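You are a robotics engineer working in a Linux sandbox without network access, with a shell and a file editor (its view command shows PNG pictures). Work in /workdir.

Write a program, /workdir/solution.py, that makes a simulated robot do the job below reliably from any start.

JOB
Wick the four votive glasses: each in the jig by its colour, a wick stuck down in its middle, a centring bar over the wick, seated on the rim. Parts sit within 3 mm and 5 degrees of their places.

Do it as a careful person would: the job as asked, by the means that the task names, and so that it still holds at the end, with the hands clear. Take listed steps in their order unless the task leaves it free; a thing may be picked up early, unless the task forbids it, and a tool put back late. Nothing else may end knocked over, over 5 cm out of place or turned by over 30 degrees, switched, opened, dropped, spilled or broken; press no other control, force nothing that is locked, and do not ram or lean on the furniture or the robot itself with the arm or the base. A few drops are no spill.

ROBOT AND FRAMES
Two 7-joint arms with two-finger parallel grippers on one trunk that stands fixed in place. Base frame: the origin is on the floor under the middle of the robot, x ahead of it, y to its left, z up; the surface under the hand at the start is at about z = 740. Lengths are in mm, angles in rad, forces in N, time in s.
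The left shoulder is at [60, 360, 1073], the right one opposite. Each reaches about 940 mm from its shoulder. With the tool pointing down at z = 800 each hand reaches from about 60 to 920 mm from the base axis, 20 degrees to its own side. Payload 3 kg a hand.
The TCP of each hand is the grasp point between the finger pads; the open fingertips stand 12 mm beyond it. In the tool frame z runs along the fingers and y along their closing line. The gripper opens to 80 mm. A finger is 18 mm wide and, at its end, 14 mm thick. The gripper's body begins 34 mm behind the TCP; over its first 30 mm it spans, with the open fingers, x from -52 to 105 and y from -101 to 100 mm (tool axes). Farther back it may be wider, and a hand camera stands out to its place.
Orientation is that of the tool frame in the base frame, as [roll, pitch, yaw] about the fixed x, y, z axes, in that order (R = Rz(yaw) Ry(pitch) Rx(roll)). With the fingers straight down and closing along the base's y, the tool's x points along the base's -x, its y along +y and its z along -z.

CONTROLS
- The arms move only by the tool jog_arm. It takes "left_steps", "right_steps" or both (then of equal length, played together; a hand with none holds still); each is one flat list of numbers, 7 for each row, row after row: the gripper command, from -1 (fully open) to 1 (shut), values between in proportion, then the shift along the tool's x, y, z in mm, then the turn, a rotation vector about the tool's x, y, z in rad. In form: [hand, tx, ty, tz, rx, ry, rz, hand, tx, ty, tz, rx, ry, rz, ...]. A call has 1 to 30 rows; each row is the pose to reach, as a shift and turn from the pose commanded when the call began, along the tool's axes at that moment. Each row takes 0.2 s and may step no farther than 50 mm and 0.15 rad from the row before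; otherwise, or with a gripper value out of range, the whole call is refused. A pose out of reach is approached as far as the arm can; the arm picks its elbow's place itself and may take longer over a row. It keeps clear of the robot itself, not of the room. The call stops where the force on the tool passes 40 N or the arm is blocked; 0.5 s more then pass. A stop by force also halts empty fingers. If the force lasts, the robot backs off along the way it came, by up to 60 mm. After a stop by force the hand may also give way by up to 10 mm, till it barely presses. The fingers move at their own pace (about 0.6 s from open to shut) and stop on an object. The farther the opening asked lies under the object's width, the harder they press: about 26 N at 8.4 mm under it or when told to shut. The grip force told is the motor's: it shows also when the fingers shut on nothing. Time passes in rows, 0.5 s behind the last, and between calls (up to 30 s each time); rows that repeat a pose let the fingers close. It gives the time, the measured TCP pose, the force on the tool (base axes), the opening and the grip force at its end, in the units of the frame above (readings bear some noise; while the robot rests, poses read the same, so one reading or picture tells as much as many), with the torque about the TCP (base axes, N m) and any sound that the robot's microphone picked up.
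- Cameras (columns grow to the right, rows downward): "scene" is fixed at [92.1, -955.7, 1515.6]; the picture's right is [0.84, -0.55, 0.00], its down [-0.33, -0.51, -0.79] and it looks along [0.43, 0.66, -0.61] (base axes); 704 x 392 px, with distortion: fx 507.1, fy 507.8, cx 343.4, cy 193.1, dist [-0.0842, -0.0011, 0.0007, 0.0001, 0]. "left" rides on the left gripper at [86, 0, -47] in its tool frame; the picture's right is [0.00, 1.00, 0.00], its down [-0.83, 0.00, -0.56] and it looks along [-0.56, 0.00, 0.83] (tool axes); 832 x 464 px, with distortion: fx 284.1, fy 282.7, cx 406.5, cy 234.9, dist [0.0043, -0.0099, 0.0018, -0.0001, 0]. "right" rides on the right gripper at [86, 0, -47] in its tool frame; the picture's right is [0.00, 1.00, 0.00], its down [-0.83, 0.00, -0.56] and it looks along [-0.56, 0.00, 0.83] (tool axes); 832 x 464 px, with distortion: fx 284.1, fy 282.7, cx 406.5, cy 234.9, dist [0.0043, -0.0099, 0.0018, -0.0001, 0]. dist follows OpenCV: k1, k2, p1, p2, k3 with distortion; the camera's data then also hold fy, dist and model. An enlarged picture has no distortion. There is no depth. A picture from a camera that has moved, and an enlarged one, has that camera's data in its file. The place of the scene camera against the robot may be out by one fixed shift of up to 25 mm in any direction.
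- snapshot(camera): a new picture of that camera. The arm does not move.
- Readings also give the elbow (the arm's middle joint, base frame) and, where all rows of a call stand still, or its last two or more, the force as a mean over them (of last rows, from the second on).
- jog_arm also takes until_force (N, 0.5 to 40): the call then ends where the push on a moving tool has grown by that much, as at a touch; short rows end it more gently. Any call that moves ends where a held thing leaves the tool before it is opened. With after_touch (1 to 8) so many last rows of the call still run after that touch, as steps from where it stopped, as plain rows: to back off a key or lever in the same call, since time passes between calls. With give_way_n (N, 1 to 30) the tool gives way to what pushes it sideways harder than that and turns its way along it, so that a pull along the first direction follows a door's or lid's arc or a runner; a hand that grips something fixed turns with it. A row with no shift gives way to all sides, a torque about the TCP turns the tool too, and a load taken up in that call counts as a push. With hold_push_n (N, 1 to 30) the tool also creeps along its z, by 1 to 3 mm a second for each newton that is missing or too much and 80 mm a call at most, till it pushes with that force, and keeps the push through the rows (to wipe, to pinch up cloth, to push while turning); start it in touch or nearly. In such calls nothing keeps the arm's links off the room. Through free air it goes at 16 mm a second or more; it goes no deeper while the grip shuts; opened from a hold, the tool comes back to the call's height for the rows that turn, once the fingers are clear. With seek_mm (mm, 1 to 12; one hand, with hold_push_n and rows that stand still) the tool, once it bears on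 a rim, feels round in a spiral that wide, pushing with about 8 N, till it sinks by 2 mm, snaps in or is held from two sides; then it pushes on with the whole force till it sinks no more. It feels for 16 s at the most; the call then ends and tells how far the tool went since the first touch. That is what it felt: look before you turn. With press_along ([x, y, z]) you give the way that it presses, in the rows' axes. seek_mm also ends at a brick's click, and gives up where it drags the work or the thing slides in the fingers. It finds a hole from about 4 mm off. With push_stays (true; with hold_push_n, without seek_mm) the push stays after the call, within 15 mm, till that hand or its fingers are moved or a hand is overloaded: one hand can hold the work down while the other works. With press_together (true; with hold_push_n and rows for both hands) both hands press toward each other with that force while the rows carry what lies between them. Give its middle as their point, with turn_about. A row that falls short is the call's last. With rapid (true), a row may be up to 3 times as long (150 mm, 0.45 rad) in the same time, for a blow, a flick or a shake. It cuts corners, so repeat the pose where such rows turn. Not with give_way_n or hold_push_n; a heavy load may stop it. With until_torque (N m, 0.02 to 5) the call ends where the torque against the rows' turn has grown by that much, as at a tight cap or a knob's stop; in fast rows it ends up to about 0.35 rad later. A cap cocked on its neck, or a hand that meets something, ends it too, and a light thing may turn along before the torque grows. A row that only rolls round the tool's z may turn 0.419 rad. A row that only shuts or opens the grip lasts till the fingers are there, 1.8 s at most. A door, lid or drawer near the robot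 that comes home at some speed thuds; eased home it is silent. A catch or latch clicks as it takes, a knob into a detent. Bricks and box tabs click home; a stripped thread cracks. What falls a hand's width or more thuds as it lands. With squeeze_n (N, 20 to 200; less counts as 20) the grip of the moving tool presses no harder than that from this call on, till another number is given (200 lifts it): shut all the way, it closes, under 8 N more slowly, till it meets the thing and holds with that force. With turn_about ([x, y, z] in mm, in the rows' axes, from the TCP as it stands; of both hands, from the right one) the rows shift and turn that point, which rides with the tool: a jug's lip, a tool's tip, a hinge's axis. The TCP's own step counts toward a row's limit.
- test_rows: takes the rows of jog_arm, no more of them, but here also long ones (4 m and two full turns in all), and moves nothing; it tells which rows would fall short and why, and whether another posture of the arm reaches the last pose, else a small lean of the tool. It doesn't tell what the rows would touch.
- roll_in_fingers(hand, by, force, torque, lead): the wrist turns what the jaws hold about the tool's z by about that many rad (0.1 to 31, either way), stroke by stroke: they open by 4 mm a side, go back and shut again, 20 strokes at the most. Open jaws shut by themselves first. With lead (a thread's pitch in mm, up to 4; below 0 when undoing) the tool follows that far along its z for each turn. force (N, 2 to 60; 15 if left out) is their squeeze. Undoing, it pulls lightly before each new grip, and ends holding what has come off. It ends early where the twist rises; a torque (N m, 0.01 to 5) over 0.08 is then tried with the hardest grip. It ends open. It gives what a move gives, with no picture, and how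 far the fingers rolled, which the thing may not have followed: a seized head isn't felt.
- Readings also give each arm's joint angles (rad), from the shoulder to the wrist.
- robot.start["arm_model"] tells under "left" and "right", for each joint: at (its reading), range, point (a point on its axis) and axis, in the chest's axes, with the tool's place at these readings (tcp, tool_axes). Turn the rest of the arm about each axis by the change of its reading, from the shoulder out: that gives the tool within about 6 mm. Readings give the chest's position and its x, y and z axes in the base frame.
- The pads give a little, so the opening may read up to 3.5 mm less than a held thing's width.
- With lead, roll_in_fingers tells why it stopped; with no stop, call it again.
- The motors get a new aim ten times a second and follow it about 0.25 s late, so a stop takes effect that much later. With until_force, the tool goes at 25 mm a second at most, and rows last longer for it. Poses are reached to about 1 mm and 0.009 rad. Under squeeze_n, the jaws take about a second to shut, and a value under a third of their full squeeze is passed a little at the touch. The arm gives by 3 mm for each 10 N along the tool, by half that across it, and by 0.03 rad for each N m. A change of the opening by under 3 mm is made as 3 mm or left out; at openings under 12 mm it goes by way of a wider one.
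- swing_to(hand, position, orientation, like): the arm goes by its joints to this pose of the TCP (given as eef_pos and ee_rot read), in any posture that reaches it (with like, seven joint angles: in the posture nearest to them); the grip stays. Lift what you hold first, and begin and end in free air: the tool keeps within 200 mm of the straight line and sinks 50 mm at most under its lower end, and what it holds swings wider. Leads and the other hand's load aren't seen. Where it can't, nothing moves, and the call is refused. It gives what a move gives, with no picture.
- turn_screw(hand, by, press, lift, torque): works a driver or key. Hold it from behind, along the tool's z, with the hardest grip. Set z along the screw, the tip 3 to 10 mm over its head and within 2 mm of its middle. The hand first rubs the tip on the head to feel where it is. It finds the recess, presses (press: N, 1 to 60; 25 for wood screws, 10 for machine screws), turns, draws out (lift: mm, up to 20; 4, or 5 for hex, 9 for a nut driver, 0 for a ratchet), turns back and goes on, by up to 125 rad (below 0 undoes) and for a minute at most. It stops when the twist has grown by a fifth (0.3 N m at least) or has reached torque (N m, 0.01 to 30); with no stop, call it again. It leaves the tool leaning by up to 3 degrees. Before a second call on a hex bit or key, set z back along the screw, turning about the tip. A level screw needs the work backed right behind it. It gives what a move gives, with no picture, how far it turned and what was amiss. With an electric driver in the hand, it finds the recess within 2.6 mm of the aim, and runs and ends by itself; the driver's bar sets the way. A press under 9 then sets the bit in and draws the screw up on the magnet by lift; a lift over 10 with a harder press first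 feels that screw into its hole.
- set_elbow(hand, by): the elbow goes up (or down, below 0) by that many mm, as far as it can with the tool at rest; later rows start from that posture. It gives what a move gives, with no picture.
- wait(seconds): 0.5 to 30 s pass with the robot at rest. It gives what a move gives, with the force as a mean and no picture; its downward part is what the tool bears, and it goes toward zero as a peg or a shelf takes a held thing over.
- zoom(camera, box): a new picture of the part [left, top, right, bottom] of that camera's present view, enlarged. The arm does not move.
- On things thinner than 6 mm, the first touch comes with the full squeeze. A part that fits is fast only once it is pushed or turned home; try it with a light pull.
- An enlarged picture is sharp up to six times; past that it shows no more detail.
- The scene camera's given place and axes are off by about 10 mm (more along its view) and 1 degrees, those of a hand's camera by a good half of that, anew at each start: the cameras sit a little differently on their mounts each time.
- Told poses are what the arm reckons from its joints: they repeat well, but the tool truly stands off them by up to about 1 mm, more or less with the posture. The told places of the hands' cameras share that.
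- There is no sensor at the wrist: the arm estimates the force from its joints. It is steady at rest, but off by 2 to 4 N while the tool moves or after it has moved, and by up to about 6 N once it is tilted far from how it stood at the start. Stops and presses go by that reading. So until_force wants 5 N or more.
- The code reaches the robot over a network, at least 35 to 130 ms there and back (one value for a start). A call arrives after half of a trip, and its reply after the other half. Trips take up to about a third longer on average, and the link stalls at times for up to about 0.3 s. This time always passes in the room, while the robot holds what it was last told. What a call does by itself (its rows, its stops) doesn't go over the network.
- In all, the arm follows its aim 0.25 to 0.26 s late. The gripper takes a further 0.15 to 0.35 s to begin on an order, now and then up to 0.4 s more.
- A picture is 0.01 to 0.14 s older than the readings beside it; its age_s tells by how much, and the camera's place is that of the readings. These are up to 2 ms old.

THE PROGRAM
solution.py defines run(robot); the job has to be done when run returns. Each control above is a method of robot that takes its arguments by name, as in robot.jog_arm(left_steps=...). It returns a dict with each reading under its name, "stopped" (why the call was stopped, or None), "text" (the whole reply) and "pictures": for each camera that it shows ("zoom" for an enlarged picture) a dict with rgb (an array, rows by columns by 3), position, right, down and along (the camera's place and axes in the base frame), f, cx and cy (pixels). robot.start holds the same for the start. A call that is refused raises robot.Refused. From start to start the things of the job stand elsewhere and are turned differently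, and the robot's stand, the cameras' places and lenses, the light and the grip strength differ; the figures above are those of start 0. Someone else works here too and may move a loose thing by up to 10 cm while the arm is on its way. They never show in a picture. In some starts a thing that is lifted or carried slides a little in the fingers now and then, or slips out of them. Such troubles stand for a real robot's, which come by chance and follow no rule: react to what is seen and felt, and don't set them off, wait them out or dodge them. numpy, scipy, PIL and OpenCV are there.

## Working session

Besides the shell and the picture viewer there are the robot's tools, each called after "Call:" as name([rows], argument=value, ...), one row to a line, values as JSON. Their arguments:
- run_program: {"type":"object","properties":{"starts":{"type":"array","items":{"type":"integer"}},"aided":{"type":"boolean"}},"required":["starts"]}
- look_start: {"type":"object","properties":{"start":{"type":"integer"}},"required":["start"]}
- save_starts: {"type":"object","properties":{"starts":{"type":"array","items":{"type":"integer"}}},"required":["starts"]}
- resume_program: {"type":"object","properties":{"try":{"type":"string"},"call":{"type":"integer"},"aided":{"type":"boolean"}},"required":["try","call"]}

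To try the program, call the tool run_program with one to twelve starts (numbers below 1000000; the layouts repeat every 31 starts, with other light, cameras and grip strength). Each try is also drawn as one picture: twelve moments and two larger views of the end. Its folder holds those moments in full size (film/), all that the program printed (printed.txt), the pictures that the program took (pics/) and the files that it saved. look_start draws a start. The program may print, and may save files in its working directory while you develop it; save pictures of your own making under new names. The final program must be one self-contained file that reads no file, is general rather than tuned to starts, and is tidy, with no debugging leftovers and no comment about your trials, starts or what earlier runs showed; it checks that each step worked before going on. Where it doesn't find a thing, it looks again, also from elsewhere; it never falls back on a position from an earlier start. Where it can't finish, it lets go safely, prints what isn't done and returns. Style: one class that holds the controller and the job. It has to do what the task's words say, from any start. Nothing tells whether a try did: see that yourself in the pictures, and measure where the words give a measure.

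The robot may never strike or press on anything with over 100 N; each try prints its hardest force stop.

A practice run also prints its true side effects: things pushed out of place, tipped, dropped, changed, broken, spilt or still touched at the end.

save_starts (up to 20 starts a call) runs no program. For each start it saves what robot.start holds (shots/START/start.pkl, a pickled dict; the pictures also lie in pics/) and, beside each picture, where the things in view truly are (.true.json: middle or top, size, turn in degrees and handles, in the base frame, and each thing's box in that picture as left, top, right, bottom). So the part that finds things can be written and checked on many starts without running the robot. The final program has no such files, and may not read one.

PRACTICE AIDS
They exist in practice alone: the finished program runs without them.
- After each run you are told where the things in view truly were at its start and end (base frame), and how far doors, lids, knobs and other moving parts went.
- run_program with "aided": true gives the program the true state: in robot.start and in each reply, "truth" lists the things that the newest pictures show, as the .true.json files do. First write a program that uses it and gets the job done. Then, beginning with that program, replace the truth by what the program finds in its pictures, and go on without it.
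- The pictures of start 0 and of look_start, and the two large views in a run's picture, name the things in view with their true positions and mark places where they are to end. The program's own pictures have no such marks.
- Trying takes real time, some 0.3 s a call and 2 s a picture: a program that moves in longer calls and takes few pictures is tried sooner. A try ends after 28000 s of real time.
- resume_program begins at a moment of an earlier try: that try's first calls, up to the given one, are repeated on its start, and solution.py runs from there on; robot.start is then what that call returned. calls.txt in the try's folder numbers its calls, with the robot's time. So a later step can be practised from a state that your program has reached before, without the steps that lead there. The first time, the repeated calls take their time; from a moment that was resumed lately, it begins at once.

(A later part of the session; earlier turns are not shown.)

Call:
run_program(starts=[438,439,440,441,442,443,444,445,446,447], aided=true)

```text
start 438: the program ran to its end; ended at 353 s after 222 calls; force stops 0; side effects: none; picture: runs/030_start438/film.png
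truly, at the start (base frame, mm): green votive glass middle [705.0, 182.0, 771.0], turned 27.0 degrees; votive wick middle [754.0, -333.0, 790.0], turned -98.0 degrees; centring bar middle [511.0, -403.0, 748.0], turned 114.0 degrees; pink votive glass middle [545.0, 61.0, 771.0], turned -148.0 degrees; votive wick middle [808.0, -340.0, 790.0], turned -98.0 degrees; centring bar middle [603.0, -446.0, 748.0], turned -83.0 degrees; blue votive glass middle [457.0, 200.0, 771.0], turned 112.0 degrees; votive wick middle [861.0, -348.0, 790.0], turned -98.0 degrees; centring bar middle [645.0, -410.0, 748.0], turned -86.0 degrees; yellow votive glass middle [826.0, -7.0, 771.0], turned -165.0 degrees; votive wick middle [914.0, -355.0, 790.0], turned -98.0 degrees; centring bar middle [792.0, -459.0, 748.0], turned -108.0 degrees
truly, at the end (base frame, mm): green votive glass middle [671.0, -27.0, 779.0], turned 7.0 degrees; votive wick middle [533.0, -34.0, 786.0], turned -67.0 degrees; centring bar middle [671.0, -110.0, 814.0], turned 180.0 degrees; pink votive glass middle [671.0, -111.0, 779.0], turned -159.0 degrees; votive wick middle [533.0, -133.0, 786.0], turned -77.0 degrees; centring bar middle [671.0, -279.0, 814.0], turned 180.0 degrees; blue votive glass middle [670.0, -194.0, 779.0], turned 63.0 degrees; votive wick middle [533.0, -233.0, 786.0], turned -87.0 degrees; centring bar middle [670.0, -195.0, 814.0], turned 180.0 degrees; yellow votive glass middle [671.0, -279.0, 779.0], turned -106.0 degrees; votive wick middle [473.0, -293.0, 786.0], turned -39.0 degrees; centring bar middle [670.0, -27.0, 814.0], turned 180.0 degrees; release board middle [833.0, -343.0, 742.0], turned -98.0 degrees; leaflet middle [972.0, -16.0, 873.0], turned -90.0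 degrees
Not done: yellow wick stuck down, blue wick stuck down, pink wick stuck down, green wick stuck down.

start 439: the program ran to its end; ended at 383 s after 249 calls; force stops 0; side effects: none; picture: runs/030_start439/film.png
truly, at the start (base frame, mm): green votive glass middle [866.0, 156.0, 771.0], turned 119.0 degrees; votive wick middle [563.0, -418.0, 790.0], turned -83.0 degrees; centring bar middle [534.0, -477.0, 748.0], turned 94.0 degrees; pink votive glass middle [571.0, 137.0, 771.0], turned 102.0 degrees; votive wick middle [616.0, -411.0, 790.0], turned -83.0 degrees; centring bar middle [578.0, -571.0, 748.0], turned -61.0 degrees; blue votive glass middle [455.0, 189.0, 771.0], turned -90.0 degrees; votive wick middle [670.0, -404.0, 790.0], turned -83.0 degrees; centring bar middle [745.0, -463.0, 748.0], turned 21.0 degrees; yellow votive glass middle [687.0, 136.0, 771.0], turned -131.0 degrees; votive wick middle [723.0, -398.0, 790.0], turned -83.0 degrees; centring bar middle [824.0, -548.0, 748.0], turned 56.0 degrees; release board middle [642.0, -408.0, 742.0], turned -83.0 degrees; leaflet middle [864.0, -129.0, 873.0], turned -86.0 degrees
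truly, at the end (base frame, mm): green votive glass middle [620.0, -27.0, 779.0], turned 99.0 degrees; votive wick middle [483.0, -32.0, 786.0], turned -35.0 degrees; centring bar middle [621.0, -112.0, 814.0], turned 180.0 degrees; pink votive glass middle [621.0, -111.0, 779.0], turned 82.0 degrees; votive wick middle [482.0, -133.0, 786.0], turned -44.0 degrees; centring bar middle [620.0, -26.0, 814.0], turned 0.0 degrees; blue votive glass middle [621.0, -195.0, 779.0], turned -140.0 degrees; votive wick middle [482.0, -233.0, 786.0], turned -54.0 degrees; centring bar middle [620.0, -279.0, 814.0], turned 0.0 degrees; yellow votive glass middle [620.0, -278.0, 779.0], turned 179.0 degrees; votive wick middle [462.0, -333.0, 786.0], turned -74.0 degrees; centring bar middle [620.0, -193.0, 814.0], turned 0.0 degrees; leaflet middle [864.0, -129.0, 873.0], turned -86.0 degrees; release board middle [642.0, -407.0, 742.0], turned -83.0 degrees
Trying again: a bar is no longer where it was seen.
Not done: yellow wick stuck down, blue wick stuck down, pink wick stuck down, green wick stuck down.

start 440: the program ran to its end; ended at 442 s after 270 calls; force stops 0; side effects: none; picture: runs/030_start440/film.png
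truly, at the start (base frame, mm): green votive glass middle [675.0, 212.0, 771.0], turned 166.0 degrees; votive wick middle [472.0, -434.0, 790.0], turned -122.0 degrees; centring bar middle [479.0, -721.0, 748.0], turned -158.0 degrees; pink votive glass middle [579.0, 72.0, 771.0], turned 21.0 degrees; votive wick middle [518.0, -463.0, 790.0], turned -122.0 degrees; centring bar middle [612.0, -688.0, 748.0], turned -114.0 degrees; blue votive glass middle [539.0, 173.0, 771.0], turned 49.0 degrees; votive wick middle [564.0, -491.0, 790.0], turned -122.0 degrees; centring bar middle [682.0, -627.0, 748.0], turned 99.0 degrees; yellow votive glass middle [605.0, -16.0, 771.0], turned -179.0 degrees; votive wick middle [610.0, -520.0, 790.0], turned -122.0 degrees; centring bar middle [869.0, -598.0, 748.0], turned -111.0 degrees; leaflet middle [857.0, -187.0, 873.0], turned -81.0 degrees; release board middle [540.0, -477.0, 742.0], turned -122.0 degrees
truly, at the end (base frame, mm): green votive glass middle [621.0, -127.0, 779.0], turned 135.0 degrees; votive wick middle [483.0, -133.0, 786.0], turned -81.0 degrees; centring bar middle [621.0, -127.0, 814.0], turned -180.0 degrees; pink votive glass middle [621.0, -211.0, 779.0], turned -9.0 degrees; votive wick middle [483.0, -234.0, 786.0], turned -101.0 degrees; centring bar middle [622.0, -294.0, 814.0], turned -180.0 degrees; blue votive glass middle [621.0, -295.0, 779.0], turned -2.0 degrees; votive wick middle [442.0, -313.0, 786.0], turned -88.0 degrees; centring bar middle [621.0, -378.0, 814.0], turned -180.0 degrees; yellow votive glass middle [621.0, -379.0, 779.0], turned 151.0 degrees; votive wick middle [403.0, -193.0, 786.0], turned 42.0 degrees; centring bar middle [621.0, -210.0, 814.0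], turned 0.0 degrees; release board middle [540.0, -478.0, 742.0], turned -122.0 degrees; leaflet middle [857.0, -187.0, 873.0], turned -81.0 degrees
Trying again: a glass slipped out of the fingers.
Trying again: a bar slipped out of the fingers.
Not done: yellow wick stuck down, blue wick stuck down, pink wick stuck down, green wick stuck down.

start 441: the program ran to its end; ended at 384 s after 239 calls; force stops 0; side effects: none; picture: runs/030_start441/film.png
truly, at the start (base frame, mm): green votive glass middle [708.0, 162.0, 771.0], turned -22.0 degrees; votive wick middle [630.0, -436.0, 790.0], turned -89.0 degrees; centring bar middle [634.0, -709.0, 748.0], turned -176.0 degrees; pink votive glass middle [530.0, 69.0, 771.0], turned -86.0 degrees; votive wick middle [684.0, -435.0, 790.0], turned -89.0 degrees; centring bar middle [584.0, -533.0, 748.0], turned -121.0 degrees; blue votive glass middle [546.0, 240.0, 771.0], turned 177.0 degrees; votive wick middle [738.0, -434.0, 790.0], turned -89.0 degrees; centring bar middle [627.0, -631.0, 748.0], turned -128.0 degrees; yellow votive glass middle [710.0, 36.0, 771.0], turned 72.0 degrees; votive wick middle [792.0, -433.0, 790.0], turned -89.0 degrees; centring bar middle [898.0, -571.0, 748.0], turned 164.0 degrees; leaflet middle [885.0, -110.0, 873.0], turned -85.0 degrees; release board middle [710.0, -434.0, 742.0], turned -89.0 degrees
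truly, at the end (base frame, mm): green votive glass middle [621.0, -77.0, 779.0], turned -52.0 degrees; votive wick middle [483.0, -84.0, 786.0], turned -55.0 degrees; centring bar middle [621.0, -77.0, 814.0], turned -180.0 degrees; pink votive glass middle [621.0, -160.0, 779.0], turned -95.0 degrees; votive wick middle [483.0, -184.0, 786.0], turned -62.0 degrees; centring bar middle [621.0, -160.0, 814.0], turned 180.0 degrees; blue votive glass middle [621.0, -245.0, 779.0], turned 117.0 degrees; votive wick middle [484.0, -283.0, 786.0], turned -72.0 degrees; centring bar middle [621.0, -246.0, 814.0], turned -180.0 degrees; yellow votive glass middle [620.0, -329.0, 779.0], turned 51.0 degrees; votive wick middle [483.0, -384.0, 786.0], turned -82.0 degrees; centring bar middle [620.0, -329.0, 814.0], turned 0.0 degrees; release board middle [710.0, -435.0, 742.0], turned -89.0 degrees; leaflet middle [885.0, -110.0, 873.0], turned -85.0 degrees
Not done: yellow wick stuck down, blue wick stuck down, pink wick stuck down, green wick stuck down.

start 442: the program ran to its end; ended at 404 s after 250 calls; force stops 0; side effects: none; picture: runs/030_start442/film.png
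truly, at the start (base frame, mm): green votive glass middle [734.0, 219.0, 771.0], turned 39.0 degrees; votive wick middle [616.0, -488.0, 790.0], turned -65.0 degrees; centring bar middle [590.0, -671.0, 748.0], turned 115.0 degrees; pink votive glass middle [552.0, -81.0, 771.0], turned -144.0 degrees; votive wick middle [665.0, -466.0, 790.0], turned -65.0 degrees; centring bar middle [699.0, -618.0, 748.0], turned -67.0 degrees; blue votive glass middle [611.0, 211.0, 771.0], turned 54.0 degrees; votive wick middle [714.0, -443.0, 790.0], turned -65.0 degrees; centring bar middle [767.0, -613.0, 748.0], turned -59.0 degrees; yellow votive glass middle [808.0, 32.0, 771.0], turned 5.0 degrees; votive wick middle [763.0, -420.0, 790.0], turned -65.0 degrees; centring bar middle [858.0, -507.0, 748.0], turned -102.0 degrees; release board middle [688.0, -455.0, 742.0], turned -65.0 degrees
truly, at the end (base frame, mm): green votive glass middle [720.0, -77.0, 779.0], turned 8.0 degrees; votive wick middle [583.0, -83.0, 786.0], turned -16.0 degrees; centring bar middle [721.0, -77.0, 814.0], turned 180.0 degrees; pink votive glass middle [721.0, -161.0, 779.0], turned -163.0 degrees; votive wick middle [582.0, -183.0, 786.0], turned -31.0 degrees; centring bar middle [720.0, -161.0, 814.0], turned 0.0 degrees; blue votive glass middle [721.0, -245.0, 779.0], turned 14.0 degrees; votive wick middle [582.0, -285.0, 786.0], turned -41.0 degrees; centring bar middle [721.0, -245.0, 814.0], turned 0.0 degrees; yellow votive glass middle [720.0, -329.0, 779.0], turned 11.0 degrees; votive wick middle [562.0, -384.0, 786.0], turned -51.0 degrees; centring bar middle [721.0, -329.0, 814.0], turned 180.0 degrees; release board middle [688.0, -454.0, 742.0], turned -65.0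 degrees; leaflet middle [1001.0, -141.0, 873.0], turned -99.0 degrees
Trying again: a glass is no longer where it was seen.
Not done: yellow wick stuck down, blue wick stuck down, pink wick stuck down, green wick stuck down.

start 443: the program ran to its end; ended at 390 s after 247 calls; force stops 0; side effects: none; picture: runs/030_start443/film.png
truly, at the start (base frame, mm): green votive glass middle [791.0, 180.0, 771.0], turned 42.0 degrees; votive wick middle [683.0, -428.0, 790.0], turned -84.0 degrees; centring bar middle [585.0, -496.0, 748.0], turned -8.0 degrees; pink votive glass middle [524.0, 149.0, 771.0], turned -156.0 degrees; votive wick middle [737.0, -423.0, 790.0], turned -84.0 degrees; centring bar middle [610.0, -572.0, 748.0], turned -172.0 degrees; blue votive glass middle [688.0, 240.0, 771.0], turned -63.0 degrees; votive wick middle [790.0, -418.0, 790.0], turned -84.0 degrees; centring bar middle [706.0, -518.0, 748.0], turned -100.0 degrees; yellow votive glass middle [659.0, 128.0, 771.0], turned -29.0 degrees; votive wick middle [844.0, -413.0, 790.0], turned -84.0 degrees; centring bar middle [886.0, -509.0, 748.0], turned -174.0 degrees; leaflet middle [994.0, -120.0, 873.0], turned -93.0 degrees; release board middle [763.0, -421.0, 742.0], turned -84.0 degrees
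truly, at the end (base frame, mm): green votive glass middle [671.0, -26.0, 779.0], turned 22.0 degrees; votive wick middle [534.0, -33.0, 786.0], turned -46.0 degrees; centring bar middle [670.0, -110.0, 814.0], turned 0.0 degrees; pink votive glass middle [671.0, -111.0, 779.0], turned -175.0 degrees; votive wick middle [533.0, -133.0, 786.0], turned -56.0 degrees; centring bar middle [671.0, -195.0, 814.0], turned -180.0 degrees; blue votive glass middle [671.0, -195.0, 779.0], turned -114.0 degrees; votive wick middle [533.0, -233.0, 786.0], turned -66.0 degrees; centring bar middle [671.0, -279.0, 814.0], turned -180.0 degrees; yellow votive glass middle [671.0, -279.0, 779.0], turned -69.0 degrees; votive wick middle [473.0, -294.0, 786.0], turned -66.0 degrees; centring bar middle [671.0, -26.0, 814.0], turned 0.0 degrees; release board middle [763.0, -420.0, 742.0], turned -84.0 degrees; leaflet middle [994.0, -120.0, 873.0], turned -93.0 degrees
Not done: yellow wick stuck down, blue wick stuck down, pink wick stuck down, green wick stuck down.

start 444: the program ran to its end; ended at 360 s after 223 calls; force stops 0; side effects: none; picture: runs/030_start444/film.png
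truly, at the start (base frame, mm): green votive glass middle [686.0, 163.0, 771.0], turned 96.0 degrees; votive wick middle [635.0, -412.0, 790.0], turned -76.0 degrees; centring bar middle [470.0, -509.0, 748.0], turned -53.0 degrees; pink votive glass middle [470.0, 113.0, 771.0], turned -157.0 degrees; votive wick middle [687.0, -399.0, 790.0], turned -76.0 degrees; centring bar middle [535.0, -383.0, 748.0], turned -68.0 degrees; blue votive glass middle [491.0, 229.0, 771.0], turned -89.0 degrees; votive wick middle [740.0, -385.0, 790.0], turned -76.0 degrees; centring bar middle [752.0, -558.0, 748.0], turned -105.0 degrees; yellow votive glass middle [723.0, -31.0, 771.0], turned -103.0 degrees; votive wick middle [792.0, -372.0, 790.0], turned -76.0 degrees; centring bar middle [824.0, -520.0, 748.0], turned -5.0 degrees; release board middle [713.0, -392.0, 742.0], turned -76.0 degrees
truly, at the end (base frame, mm): green votive glass middle [621.0, -27.0, 779.0], turned 87.0 degrees; votive wick middle [483.0, -33.0, 786.0], turned -25.0 degrees; centring bar middle [621.0, -110.0, 814.0], turned 0.0 degrees; pink votive glass middle [621.0, -111.0, 779.0], turned -167.0 degrees; votive wick middle [483.0, -133.0, 786.0], turned -35.0 degrees; centring bar middle [620.0, -195.0, 814.0], turned 0.0 degrees; blue votive glass middle [621.0, -195.0, 779.0], turned -149.0 degrees; votive wick middle [482.0, -233.0, 786.0], turned -68.0 degrees; centring bar middle [621.0, -279.0, 814.0], turned 180.0 degrees; yellow votive glass middle [621.0, -279.0, 779.0], turned -113.0 degrees; votive wick middle [443.0, -313.0, 786.0], turned -68.0 degrees; centring bar middle [620.0, -26.0, 814.0], turned 0.0 degrees; release board middle [713.0, -392.0, 742.0], turned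 -76.0 degrees; leaflet middle [958.0, -259.0, 873.0], turned -91.0 degrees
Not done: yellow wick stuck down, blue wick stuck down, pink wick stuck down, green wick stuck down.

start 445: the program ran to its end; ended at 375 s after 236 calls; force stops 0; side effects: none; picture: runs/030_start445/film.png
truly, at the start (base frame, mm): green votive glass middle [674.0, 237.0, 771.0], turned 72.0 degrees; votive wick middle [668.0, -440.0, 790.0], turned -93.0 degrees; centring bar middle [521.0, -487.0, 748.0], turned -73.0 degrees; pink votive glass middle [451.0, 4.0, 771.0], turned 90.0 degrees; votive wick middle [722.0, -443.0, 790.0], turned -93.0 degrees; centring bar middle [647.0, -572.0, 748.0], turned -60.0 degrees; blue votive glass middle [516.0, 251.0, 771.0], turned 46.0 degrees; votive wick middle [776.0, -446.0, 790.0], turned -93.0 degrees; centring bar middle [580.0, -592.0, 748.0], turned -95.0 degrees; yellow votive glass middle [635.0, 151.0, 771.0], turned 108.0 degrees; votive wick middle [830.0, -450.0, 790.0], turned -93.0 degrees; centring bar middle [717.0, -575.0, 748.0], turned 92.0 degrees; leaflet middle [861.0, -124.0, 873.0], turned -89.0 degrees
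truly, at the end (base frame, mm): green votive glass middle [621.0, -27.0, 779.0], turned 52.0 degrees; votive wick middle [482.0, -34.0, 786.0], turned -48.0 degrees; centring bar middle [620.0, -111.0, 814.0], turned 0.0 degrees; pink votive glass middle [621.0, -112.0, 779.0], turned 89.0 degrees; votive wick middle [482.0, -134.0, 786.0], turned -58.0 degrees; centring bar middle [621.0, -27.0, 814.0], turned 0.0 degrees; blue votive glass middle [621.0, -195.0, 779.0], turned -14.0 degrees; votive wick middle [482.0, -234.0, 786.0], turned -77.0 degrees; centring bar middle [620.0, -196.0, 814.0], turned 0.0 degrees; yellow votive glass middle [621.0, -279.0, 779.0], turned 58.0 degrees; votive wick middle [483.0, -334.0, 786.0], turned -93.0 degrees; centring bar middle [620.0, -280.0, 814.0], turned 180.0 degrees; leaflet middle [861.0, -124.0, 873.0], turned -89.0 degrees; release board middle [748.0, -445.0, 742.0], turned -93.0 degrees
Not done: yellow wick stuck down, blue wick stuck down, pink wick stuck down, green wick stuck down.

start 446: the program ran to its end; ended at 386 s after 246 calls; force stops 0; side effects: none; picture: runs/030_start446/film.png
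truly, at the start (base frame, mm): green votive glass middle [631.0, 218.0, 771.0], turned -119.0 degrees; votive wick middle [586.0, -340.0, 790.0], turned -101.0 degrees; centring bar middle [611.0, -552.0, 748.0], turned -77.0 degrees; pink votive glass middle [443.0, 213.0, 771.0], turned -38.0 degrees; votive wick middle [639.0, -350.0, 790.0], turned -101.0 degrees; centring bar middle [675.0, -485.0, 748.0], turned 47.0 degrees; blue votive glass middle [789.0, 311.0, 771.0], turned 165.0 degrees; votive wick middle [692.0, -360.0, 790.0], turned -101.0 degrees; centring bar middle [746.0, -517.0, 748.0], turned -116.0 degrees; yellow votive glass middle [805.0, 106.0, 771.0], turned 65.0 degrees; votive wick middle [745.0, -370.0, 790.0], turned -101.0 degrees; centring bar middle [898.0, -533.0, 748.0], turned -167.0 degrees; release board middle [665.0, -355.0, 742.0], turned -101.0 degrees; leaflet middle [956.0, -193.0, 873.0], turned -89.0 degrees
truly, at the end (base frame, mm): green votive glass middle [671.0, 23.0, 779.0], turned -139.0 degrees; votive wick middle [533.0, 17.0, 786.0], turned -57.0 degrees; centring bar middle [671.0, -145.0, 814.0], turned 0.0 degrees; pink votive glass middle [671.0, -61.0, 779.0], turned -48.0 degrees; votive wick middle [533.0, -84.0, 786.0], turned -67.0 degrees; centring bar middle [671.0, -60.0, 814.0], turned 0.0 degrees; blue votive glass middle [671.0, -145.0, 779.0], turned 115.0 degrees; votive wick middle [532.0, -184.0, 786.0], turned -77.0 degrees; centring bar middle [671.0, -228.0, 814.0], turned -180.0 degrees; yellow votive glass middle [671.0, -228.0, 779.0], turned 25.0 degrees; votive wick middle [492.0, -264.0, 786.0], turned -88.0 degrees; centring bar middle [671.0, 23.0, 814.0], turned 0.0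 degrees; release board middle [665.0, -355.0, 742.0], turned -101.0 degrees; leaflet middle [956.0, -193.0, 873.0], turned -89.0 degrees
Not done: yellow wick stuck down, blue wick stuck down, pink wick stuck down, green wick stuck down.

start 447: the program ran to its end; ended at 341 s after 219 calls; force stops 0; side effects: none; picture: runs/030_start447/film.png
truly, at the start (base frame, mm): green votive glass middle [763.0, 91.0, 771.0], turned -121.0 degrees; votive wick middle [535.0, -445.0, 790.0], turned -97.0 degrees; centring bar middle [524.0, -680.0, 748.0], turned 31.0 degrees; pink votive glass middle [503.0, 1.0, 771.0], turned 105.0 degrees; votive wick middle [588.0, -452.0, 790.0], turned -97.0 degrees; centring bar middle [602.0, -578.0, 748.0], turned -119.0 degrees; blue votive glass middle [665.0, 103.0, 771.0], turned -144.0 degrees; votive wick middle [642.0, -459.0, 790.0], turned -97.0 degrees; centring bar middle [787.0, -505.0, 748.0], turned -122.0 degrees; yellow votive glass middle [727.0, -14.0, 771.0], turned -113.0 degrees; votive wick middle [696.0, -466.0, 790.0], turned -97.0 degrees; centring bar middle [725.0, -664.0, 748.0], turned 12.0 degrees; release board middle [614.0, -455.0, 742.0], turned -97.0 degrees; leaflet middle [932.0, -190.0, 873.0], turned -83.0 degrees
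truly, at the end (base frame, mm): green votive glass middle [621.0, -77.0, 779.0], turned -141.0 degrees; votive wick middle [483.0, -83.0, 786.0], turned -60.0 degrees; centring bar middle [621.0, -78.0, 814.0], turned 0.0 degrees; pink votive glass middle [621.0, -161.0, 779.0], turned 85.0 degrees; votive wick middle [483.0, -183.0, 786.0], turned -69.0 degrees; centring bar middle [621.0, -161.0, 814.0], turned -180.0 degrees; blue votive glass middle [621.0, -245.0, 779.0], turned -174.0 degrees; votive wick middle [483.0, -283.0, 786.0], turned -79.0 degrees; centring bar middle [621.0, -246.0, 814.0], turned -180.0 degrees; yellow votive glass middle [621.0, -329.0, 779.0], turned -133.0 degrees; votive wick middle [442.0, -363.0, 786.0], turned -89.0 degrees; centring bar middle [621.0, -330.0, 814.0], turned 0.0 degrees; release board middle [614.0, -455.0, 742.0], turned -97.0 degrees; leaflet middle [932.0, -190.0, 873.0], turned -83.0 degrees
Trying again: a bar slipped out of the fingers.
Not done: yellow wick stuck down, blue wick stuck down, pink wick stuck down, green wick stuck down.
```

```bash
cd /workdir; ls; wc -l src/*.py solution.py; cat build.sh; cat dev/sb.sh; cat src/dbg.py
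```

```text
build.sh
dev
pics
runs
shots
solution.py
src
start0
   135 src/dbg.py
   408 src/p1.py
   216 src/p2.py
   170 src/p3.py
   782 src/p4.py
  1711 solution.py
  3422 total
#!/bin/bash
cd /workdir; cat src/p1.py src/p2.py src/p3.py src/p4.py > solution.py
[ "$1" = final ] || cat src/dbg.py >> solution.py
python3 -c "import solution"
#!/bin/bash
# sb.sh run start pattern before after
grep -m1 -B${4:-8} -A${5:-8} "SETBACK.*$3" runs/0$1_start$2/log.txt | grep -v found | sed 's/ q \[[^]]*\]//; s/  */ /g' | cut -c1-${6:-170}; echo


# ---- development wrapper (not part of the final program)
import pickle as _pk, time as _time, traceback as _tb
np.set_printoptions(precision=2, suppress=True, linewidth=250)
_S = Record(log=None, calls=0, t=0, views=[], job=None, truth=None, t0=_time.time(), limit=17000)
def _log(*a):
    print(f"[{_S.calls} {_S.t:.1f}s r{_time.time() - _S.t0:.0f}]", *a, file=_S.log, flush=True)
class _Proxy:
    def __init__(s, r): s._r = r; s.start = r.start; s.Refused = r.Refused
    def __getattr__(s, n):
        def f(**kw):
            _S.calls += 1
            if _time.time() - _S.t0 > _S.limit: raise KeyboardInterrupt('real-time guard')
            r = getattr(s._r, n)(**kw)
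            _S.t = r.get('time_s', _S.t)
            if n in ('snapshot', 'zoom'): _S.truth = r.get('truth')
            else:
                x = [l for l in r['text'].split('\n') if not l.startswith(('left_', 'right_', 'chest', 'time', 'right joints', 'left joints'))]
                h = kw.get('hand') or ('left' if 'left_steps' in kw else 'right')
                o = {k: v for k, v in kw.items() if not k.endswith(('steps', 'along'))}
                _log('  jog', h, len(kw.get(h + '_steps', [])) // 7, o or '', r.get(h + '_eef_pos'), 'F', r.get(h + '_contact_force'), 'w', r.get(h + '_gripper_width'), r.get(h + '_gripper_force'), 'q', np.array(r.get(h + '_joint angles')), *[('TOUCH' if 'as much as was asked' in l else 'MSG ' + l) for l in x])
            return r
        return f
_mv = make_view
def make_view(picture, camera, opening):
    v = _mv(picture, camera, opening); v.n = _S.calls
    _S.views.append(dict(n=_S.calls, pic={k: x for k, x in picture.items() if k != 'rgb'}, offset=camera.offset, mount=camera.mount.copy(), table=getattr(camera, 'table', None), opening=opening, truth=_S.truth,
        hand=[h for h in HANDS if _S.job.arms[h].camera is camera][0], held={h: a.held and dict(vars(a.held)) for h, a in _S.job.arms.items()}))
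    v.truth = _S.truth
    return v
def _true(v, kind, R, p):
    T = [t for t in (getattr(v, 'truth', None) or []) if kind in t['name']]
    if not T: return ''
    c = p + R[:, 2] * {'glass': 31, 'wick': 46, 'bar': 8}[kind]
    t = min(T, key=lambda t: np.linalg.norm(c - t['centre']))
    return f"ERR {c - t['centre']} truetilt {t['tilt']}" + (f" dyaw {np.degrees(wrap(heading(R) - np.radians(t['yaw']), np.pi)):.1f}" if kind == 'bar' else '')
_fit = fit
def fit(views, shape, frame, spans, steps, *a, **k):
    import sys
    r = _fit(views, shape, frame, spans, steps, *a, **k)
    who = sys._getframe(1).f_code.co_name
    if who == 'find_mouth' or not who.startswith(('find', '<gen')):
        n = shape.__name__.split('_')[0]; kind = {'rim': 'glass', 'tab': 'wick', 'pinched': 'wick'}.get(n, n)
        _log(' fit', who, n, 'x', r.x, 'p', r.p, 'tilt %.1f yaw %.1f' % (np.degrees(np.arccos(np.clip(r.R[2, 2], -1, 1))), np.degrees(heading(r.R))), 'sup %.2f' % r.support, _true(views[0], kind, r.R, r.p) if kind in ('glass', 'wick', 'bar') else '')
    return r
_fsg = find_stray_glass
def find_stray_glass(views, colour):
    t0 = _time.process_time(); g = _fsg(views, colour)
    T = [t for v in views for t in (v.truth or []) if colour in t['name']]
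    _log('STRAY', colour, [v.n for v in views], g and (g.p + 31 * g.R[:, 2], 'tilt %.0f' % np.degrees(np.arccos(g.R[2, 2]))), 'true', T and (T[-1]['centre'], T[-1]['tilt']), 'cpu %.1f' % (_time.process_time() - t0)); return g
_cal = calibrate
def calibrate(s):
    r = _cal(s); m = s[0][0].camera.mount
    _log('calib', [len(j.dots) for _, j in s], m[:3], np.degrees(m[3:]), 'jig', r.p, '%.2f' % np.degrees(heading(r.R)), 'sup %.2f' % r.support); return r
def _d(x):
    if isinstance(x, Record): return f"{getattr(x, 'colour', '') or ''}{getattr(x, 'kind', '')}{getattr(x, 'p', '')}" if not hasattr(x, 'image') else 'view'
    if isinstance(x, (list, tuple)): return '[' + ' '.join(map(_d, x)) + ']'
    return str(x)
def _wrap(n):
    f = getattr(VotiveJob, n)
    def g(self, *a, **k):
        _log('>', n, *map(_d, a))
        try: r = f(self, *a, **k)
        except Setback as e:
            if not hasattr(e, 'seen'): _log('SETBACK', n, e); e.seen = 1
            raise
        if n == 'survey': _log('found', *[f"{_d(t)}{'' if t.R[2,2]>.9 else 'LYING'}{getattr(t,'merit',0):.2f}" for t in sorted(self.loose, key=lambda t: t.kind)])
        if n == 'pick': _log('picked', self.pose(a[0]), 'held', self.arms[a[0]].held.p, 'w', self.width(a[0]))
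        return r
    setattr(VotiveJob, n, g)
for _n in 'survey search pick pick_again set_aside seat_glass stick_wick lay_bar recover let_go inspect find_mouth'.split():
    if hasattr(VotiveJob, _n): _wrap(_n)
_trk = VotiveJob.track
def _track(self, hand, asked):
    R, p = self.measured(hand)
    _S.inno.append(np.r_[_S.calls, p - asked[:3], Rotation.from_matrix(R @ tool_axes(asked).T).as_rotvec(), bool(self.reading['stopped']), posture(self.arms[hand], asked[None]).roll[0] - self.reading[hand + '_joint angles'][6], posture(self.arms[hand], asked[None]).spare[0]])
    _trk(self, hand, asked)
VotiveJob.track = _track
_MODE = 'dry'
def _practice(robot):
    # practice with aid: wicks go back to the table, since a wick in a glass makes the simulator crawl
    _S.limit = 4000; _S.variant = int(robot.start['left_eef_pos'][0] * 10) % 4; _S.once = set()
    _bg, _down, _lay, _aim = VotiveJob.best_grasp, VotiveJob.set_wick_down, VotiveJob.lay_bar, VotiveJob.aim
    def first(k):
        if k in _S.once: return False
        _S.once.add(k); return True
    def dry(s, h, pocket):
        s.add_move(h, raised(s.pose(h), 66), 14.0); s.go(h)
        s.set_aside(h); s.loose[-1].used = True
        pocket.parts['wick'] = Record(kind='ghost', colour=None, R=np.eye(3), p=pocket.parts['glass'].p + GLASS_FLOOR * UP)
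        pocket.stage += 1
    VotiveJob.best_grasp = lambda s, h, t, *a: None if getattr(t, 'used', 0) else _bg(s, h, t, *a)
    if _MODE == 'dry':
        VotiveJob.set_wick_down = dry
    if _MODE == 'drop':   # glasses only; each is let fall once on its way
        rng = np.random.default_rng(int(robot.start['left_eef_pos'][0] * 10)); _go, _adv = VotiveJob.go, VotiveJob.advance
        def go(s, h, *a, **k):
            arm = s.arms[h]
            if robot.start['time_s'] < 1 and arm.held and not k and len(arm.rows) > 5 and first(arm.held.colour):
                n = int(rng.integers(3, min(len(arm.rows) - 1, 9))); arm.rows = [r.copy() for r in arm.rows[:n + 3]]
                for r in arm.rows[n:]: r[6] = 66
                c = arm.held.colour; arm.held, arm.opening = None, 66; _log('DROP', n)
                try: _go(s, h)
                except Setback: pass
                raise Setback(f'dropped {c}', arm.p)
            return _go(s, h, *a, **k)
        def adv(s):
            for k in s.pockets: k.stage = 3 * (k.stage > 0)
            if not s.done(): _adv(s)
        VotiveJob.go, VotiveJob.advance = go, adv
    if _MODE == 'semi':   # one real wick and its bar only
        def down(s, h, pocket):
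            if _S.variant == 0 and first('w'):
                _log('OFFSET wick'); s.add_move(h, s.pose(h) + (5, 3, 0, 0, 0, 0)); s.go(h)
            _down(s, h, pocket)
            if pocket.stage == 2:
                for k in s.pockets: k.stage = 2 if k is pocket else 3
        def aim(s, h, spot, *a):
            if _S.variant == 1 and s.arms[h].held.kind == 'bar' and first('b'):
                _log('OFFSET bar'); spot = spot + (3.2, 0, 0)
            return _aim(s, h, spot, *a)
        VotiveJob.set_wick_down, VotiveJob.aim, VotiveJob.inspect = down, aim, lambda s: None
def run(robot):
    if 'truth' in robot.start: _practice(robot)
    _S.log = open('log.txt', 'w'); _S.inno = []; t0 = _time.time(); c0 = _time.process_time(); _log('clock', _time.strftime('%H:%M:%S'))
    try:
        _S.job = VotiveJob(_Proxy(robot)); _S.job.run()
    except Exception:
        _log(_tb.format_exc()); raise
    finally:
        j = _S.job
        _log('END', sum(len(k.parts) for k in j.pockets), 'real %.0f cpu %.0f' % (_time.time() - t0, _time.process_time() - c0))
        _pk.dump(dict(views=_S.views, inno=np.array(_S.inno), jig=j.jig and (j.jig.R, j.jig.p), leaflet=j.leaflet and (j.leaflet.R, j.leaflet.p), mounts={h: a.camera.mount for h, a in j.arms.items()}, tables={h: getattr(a.camera, 'table', None) for h, a in j.arms.items()},
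                 parts=[{n: (t.R, t.p) for n, t in k.parts.items()} for k in j.pockets]), open('dbg.pkl', 'wb'))
```

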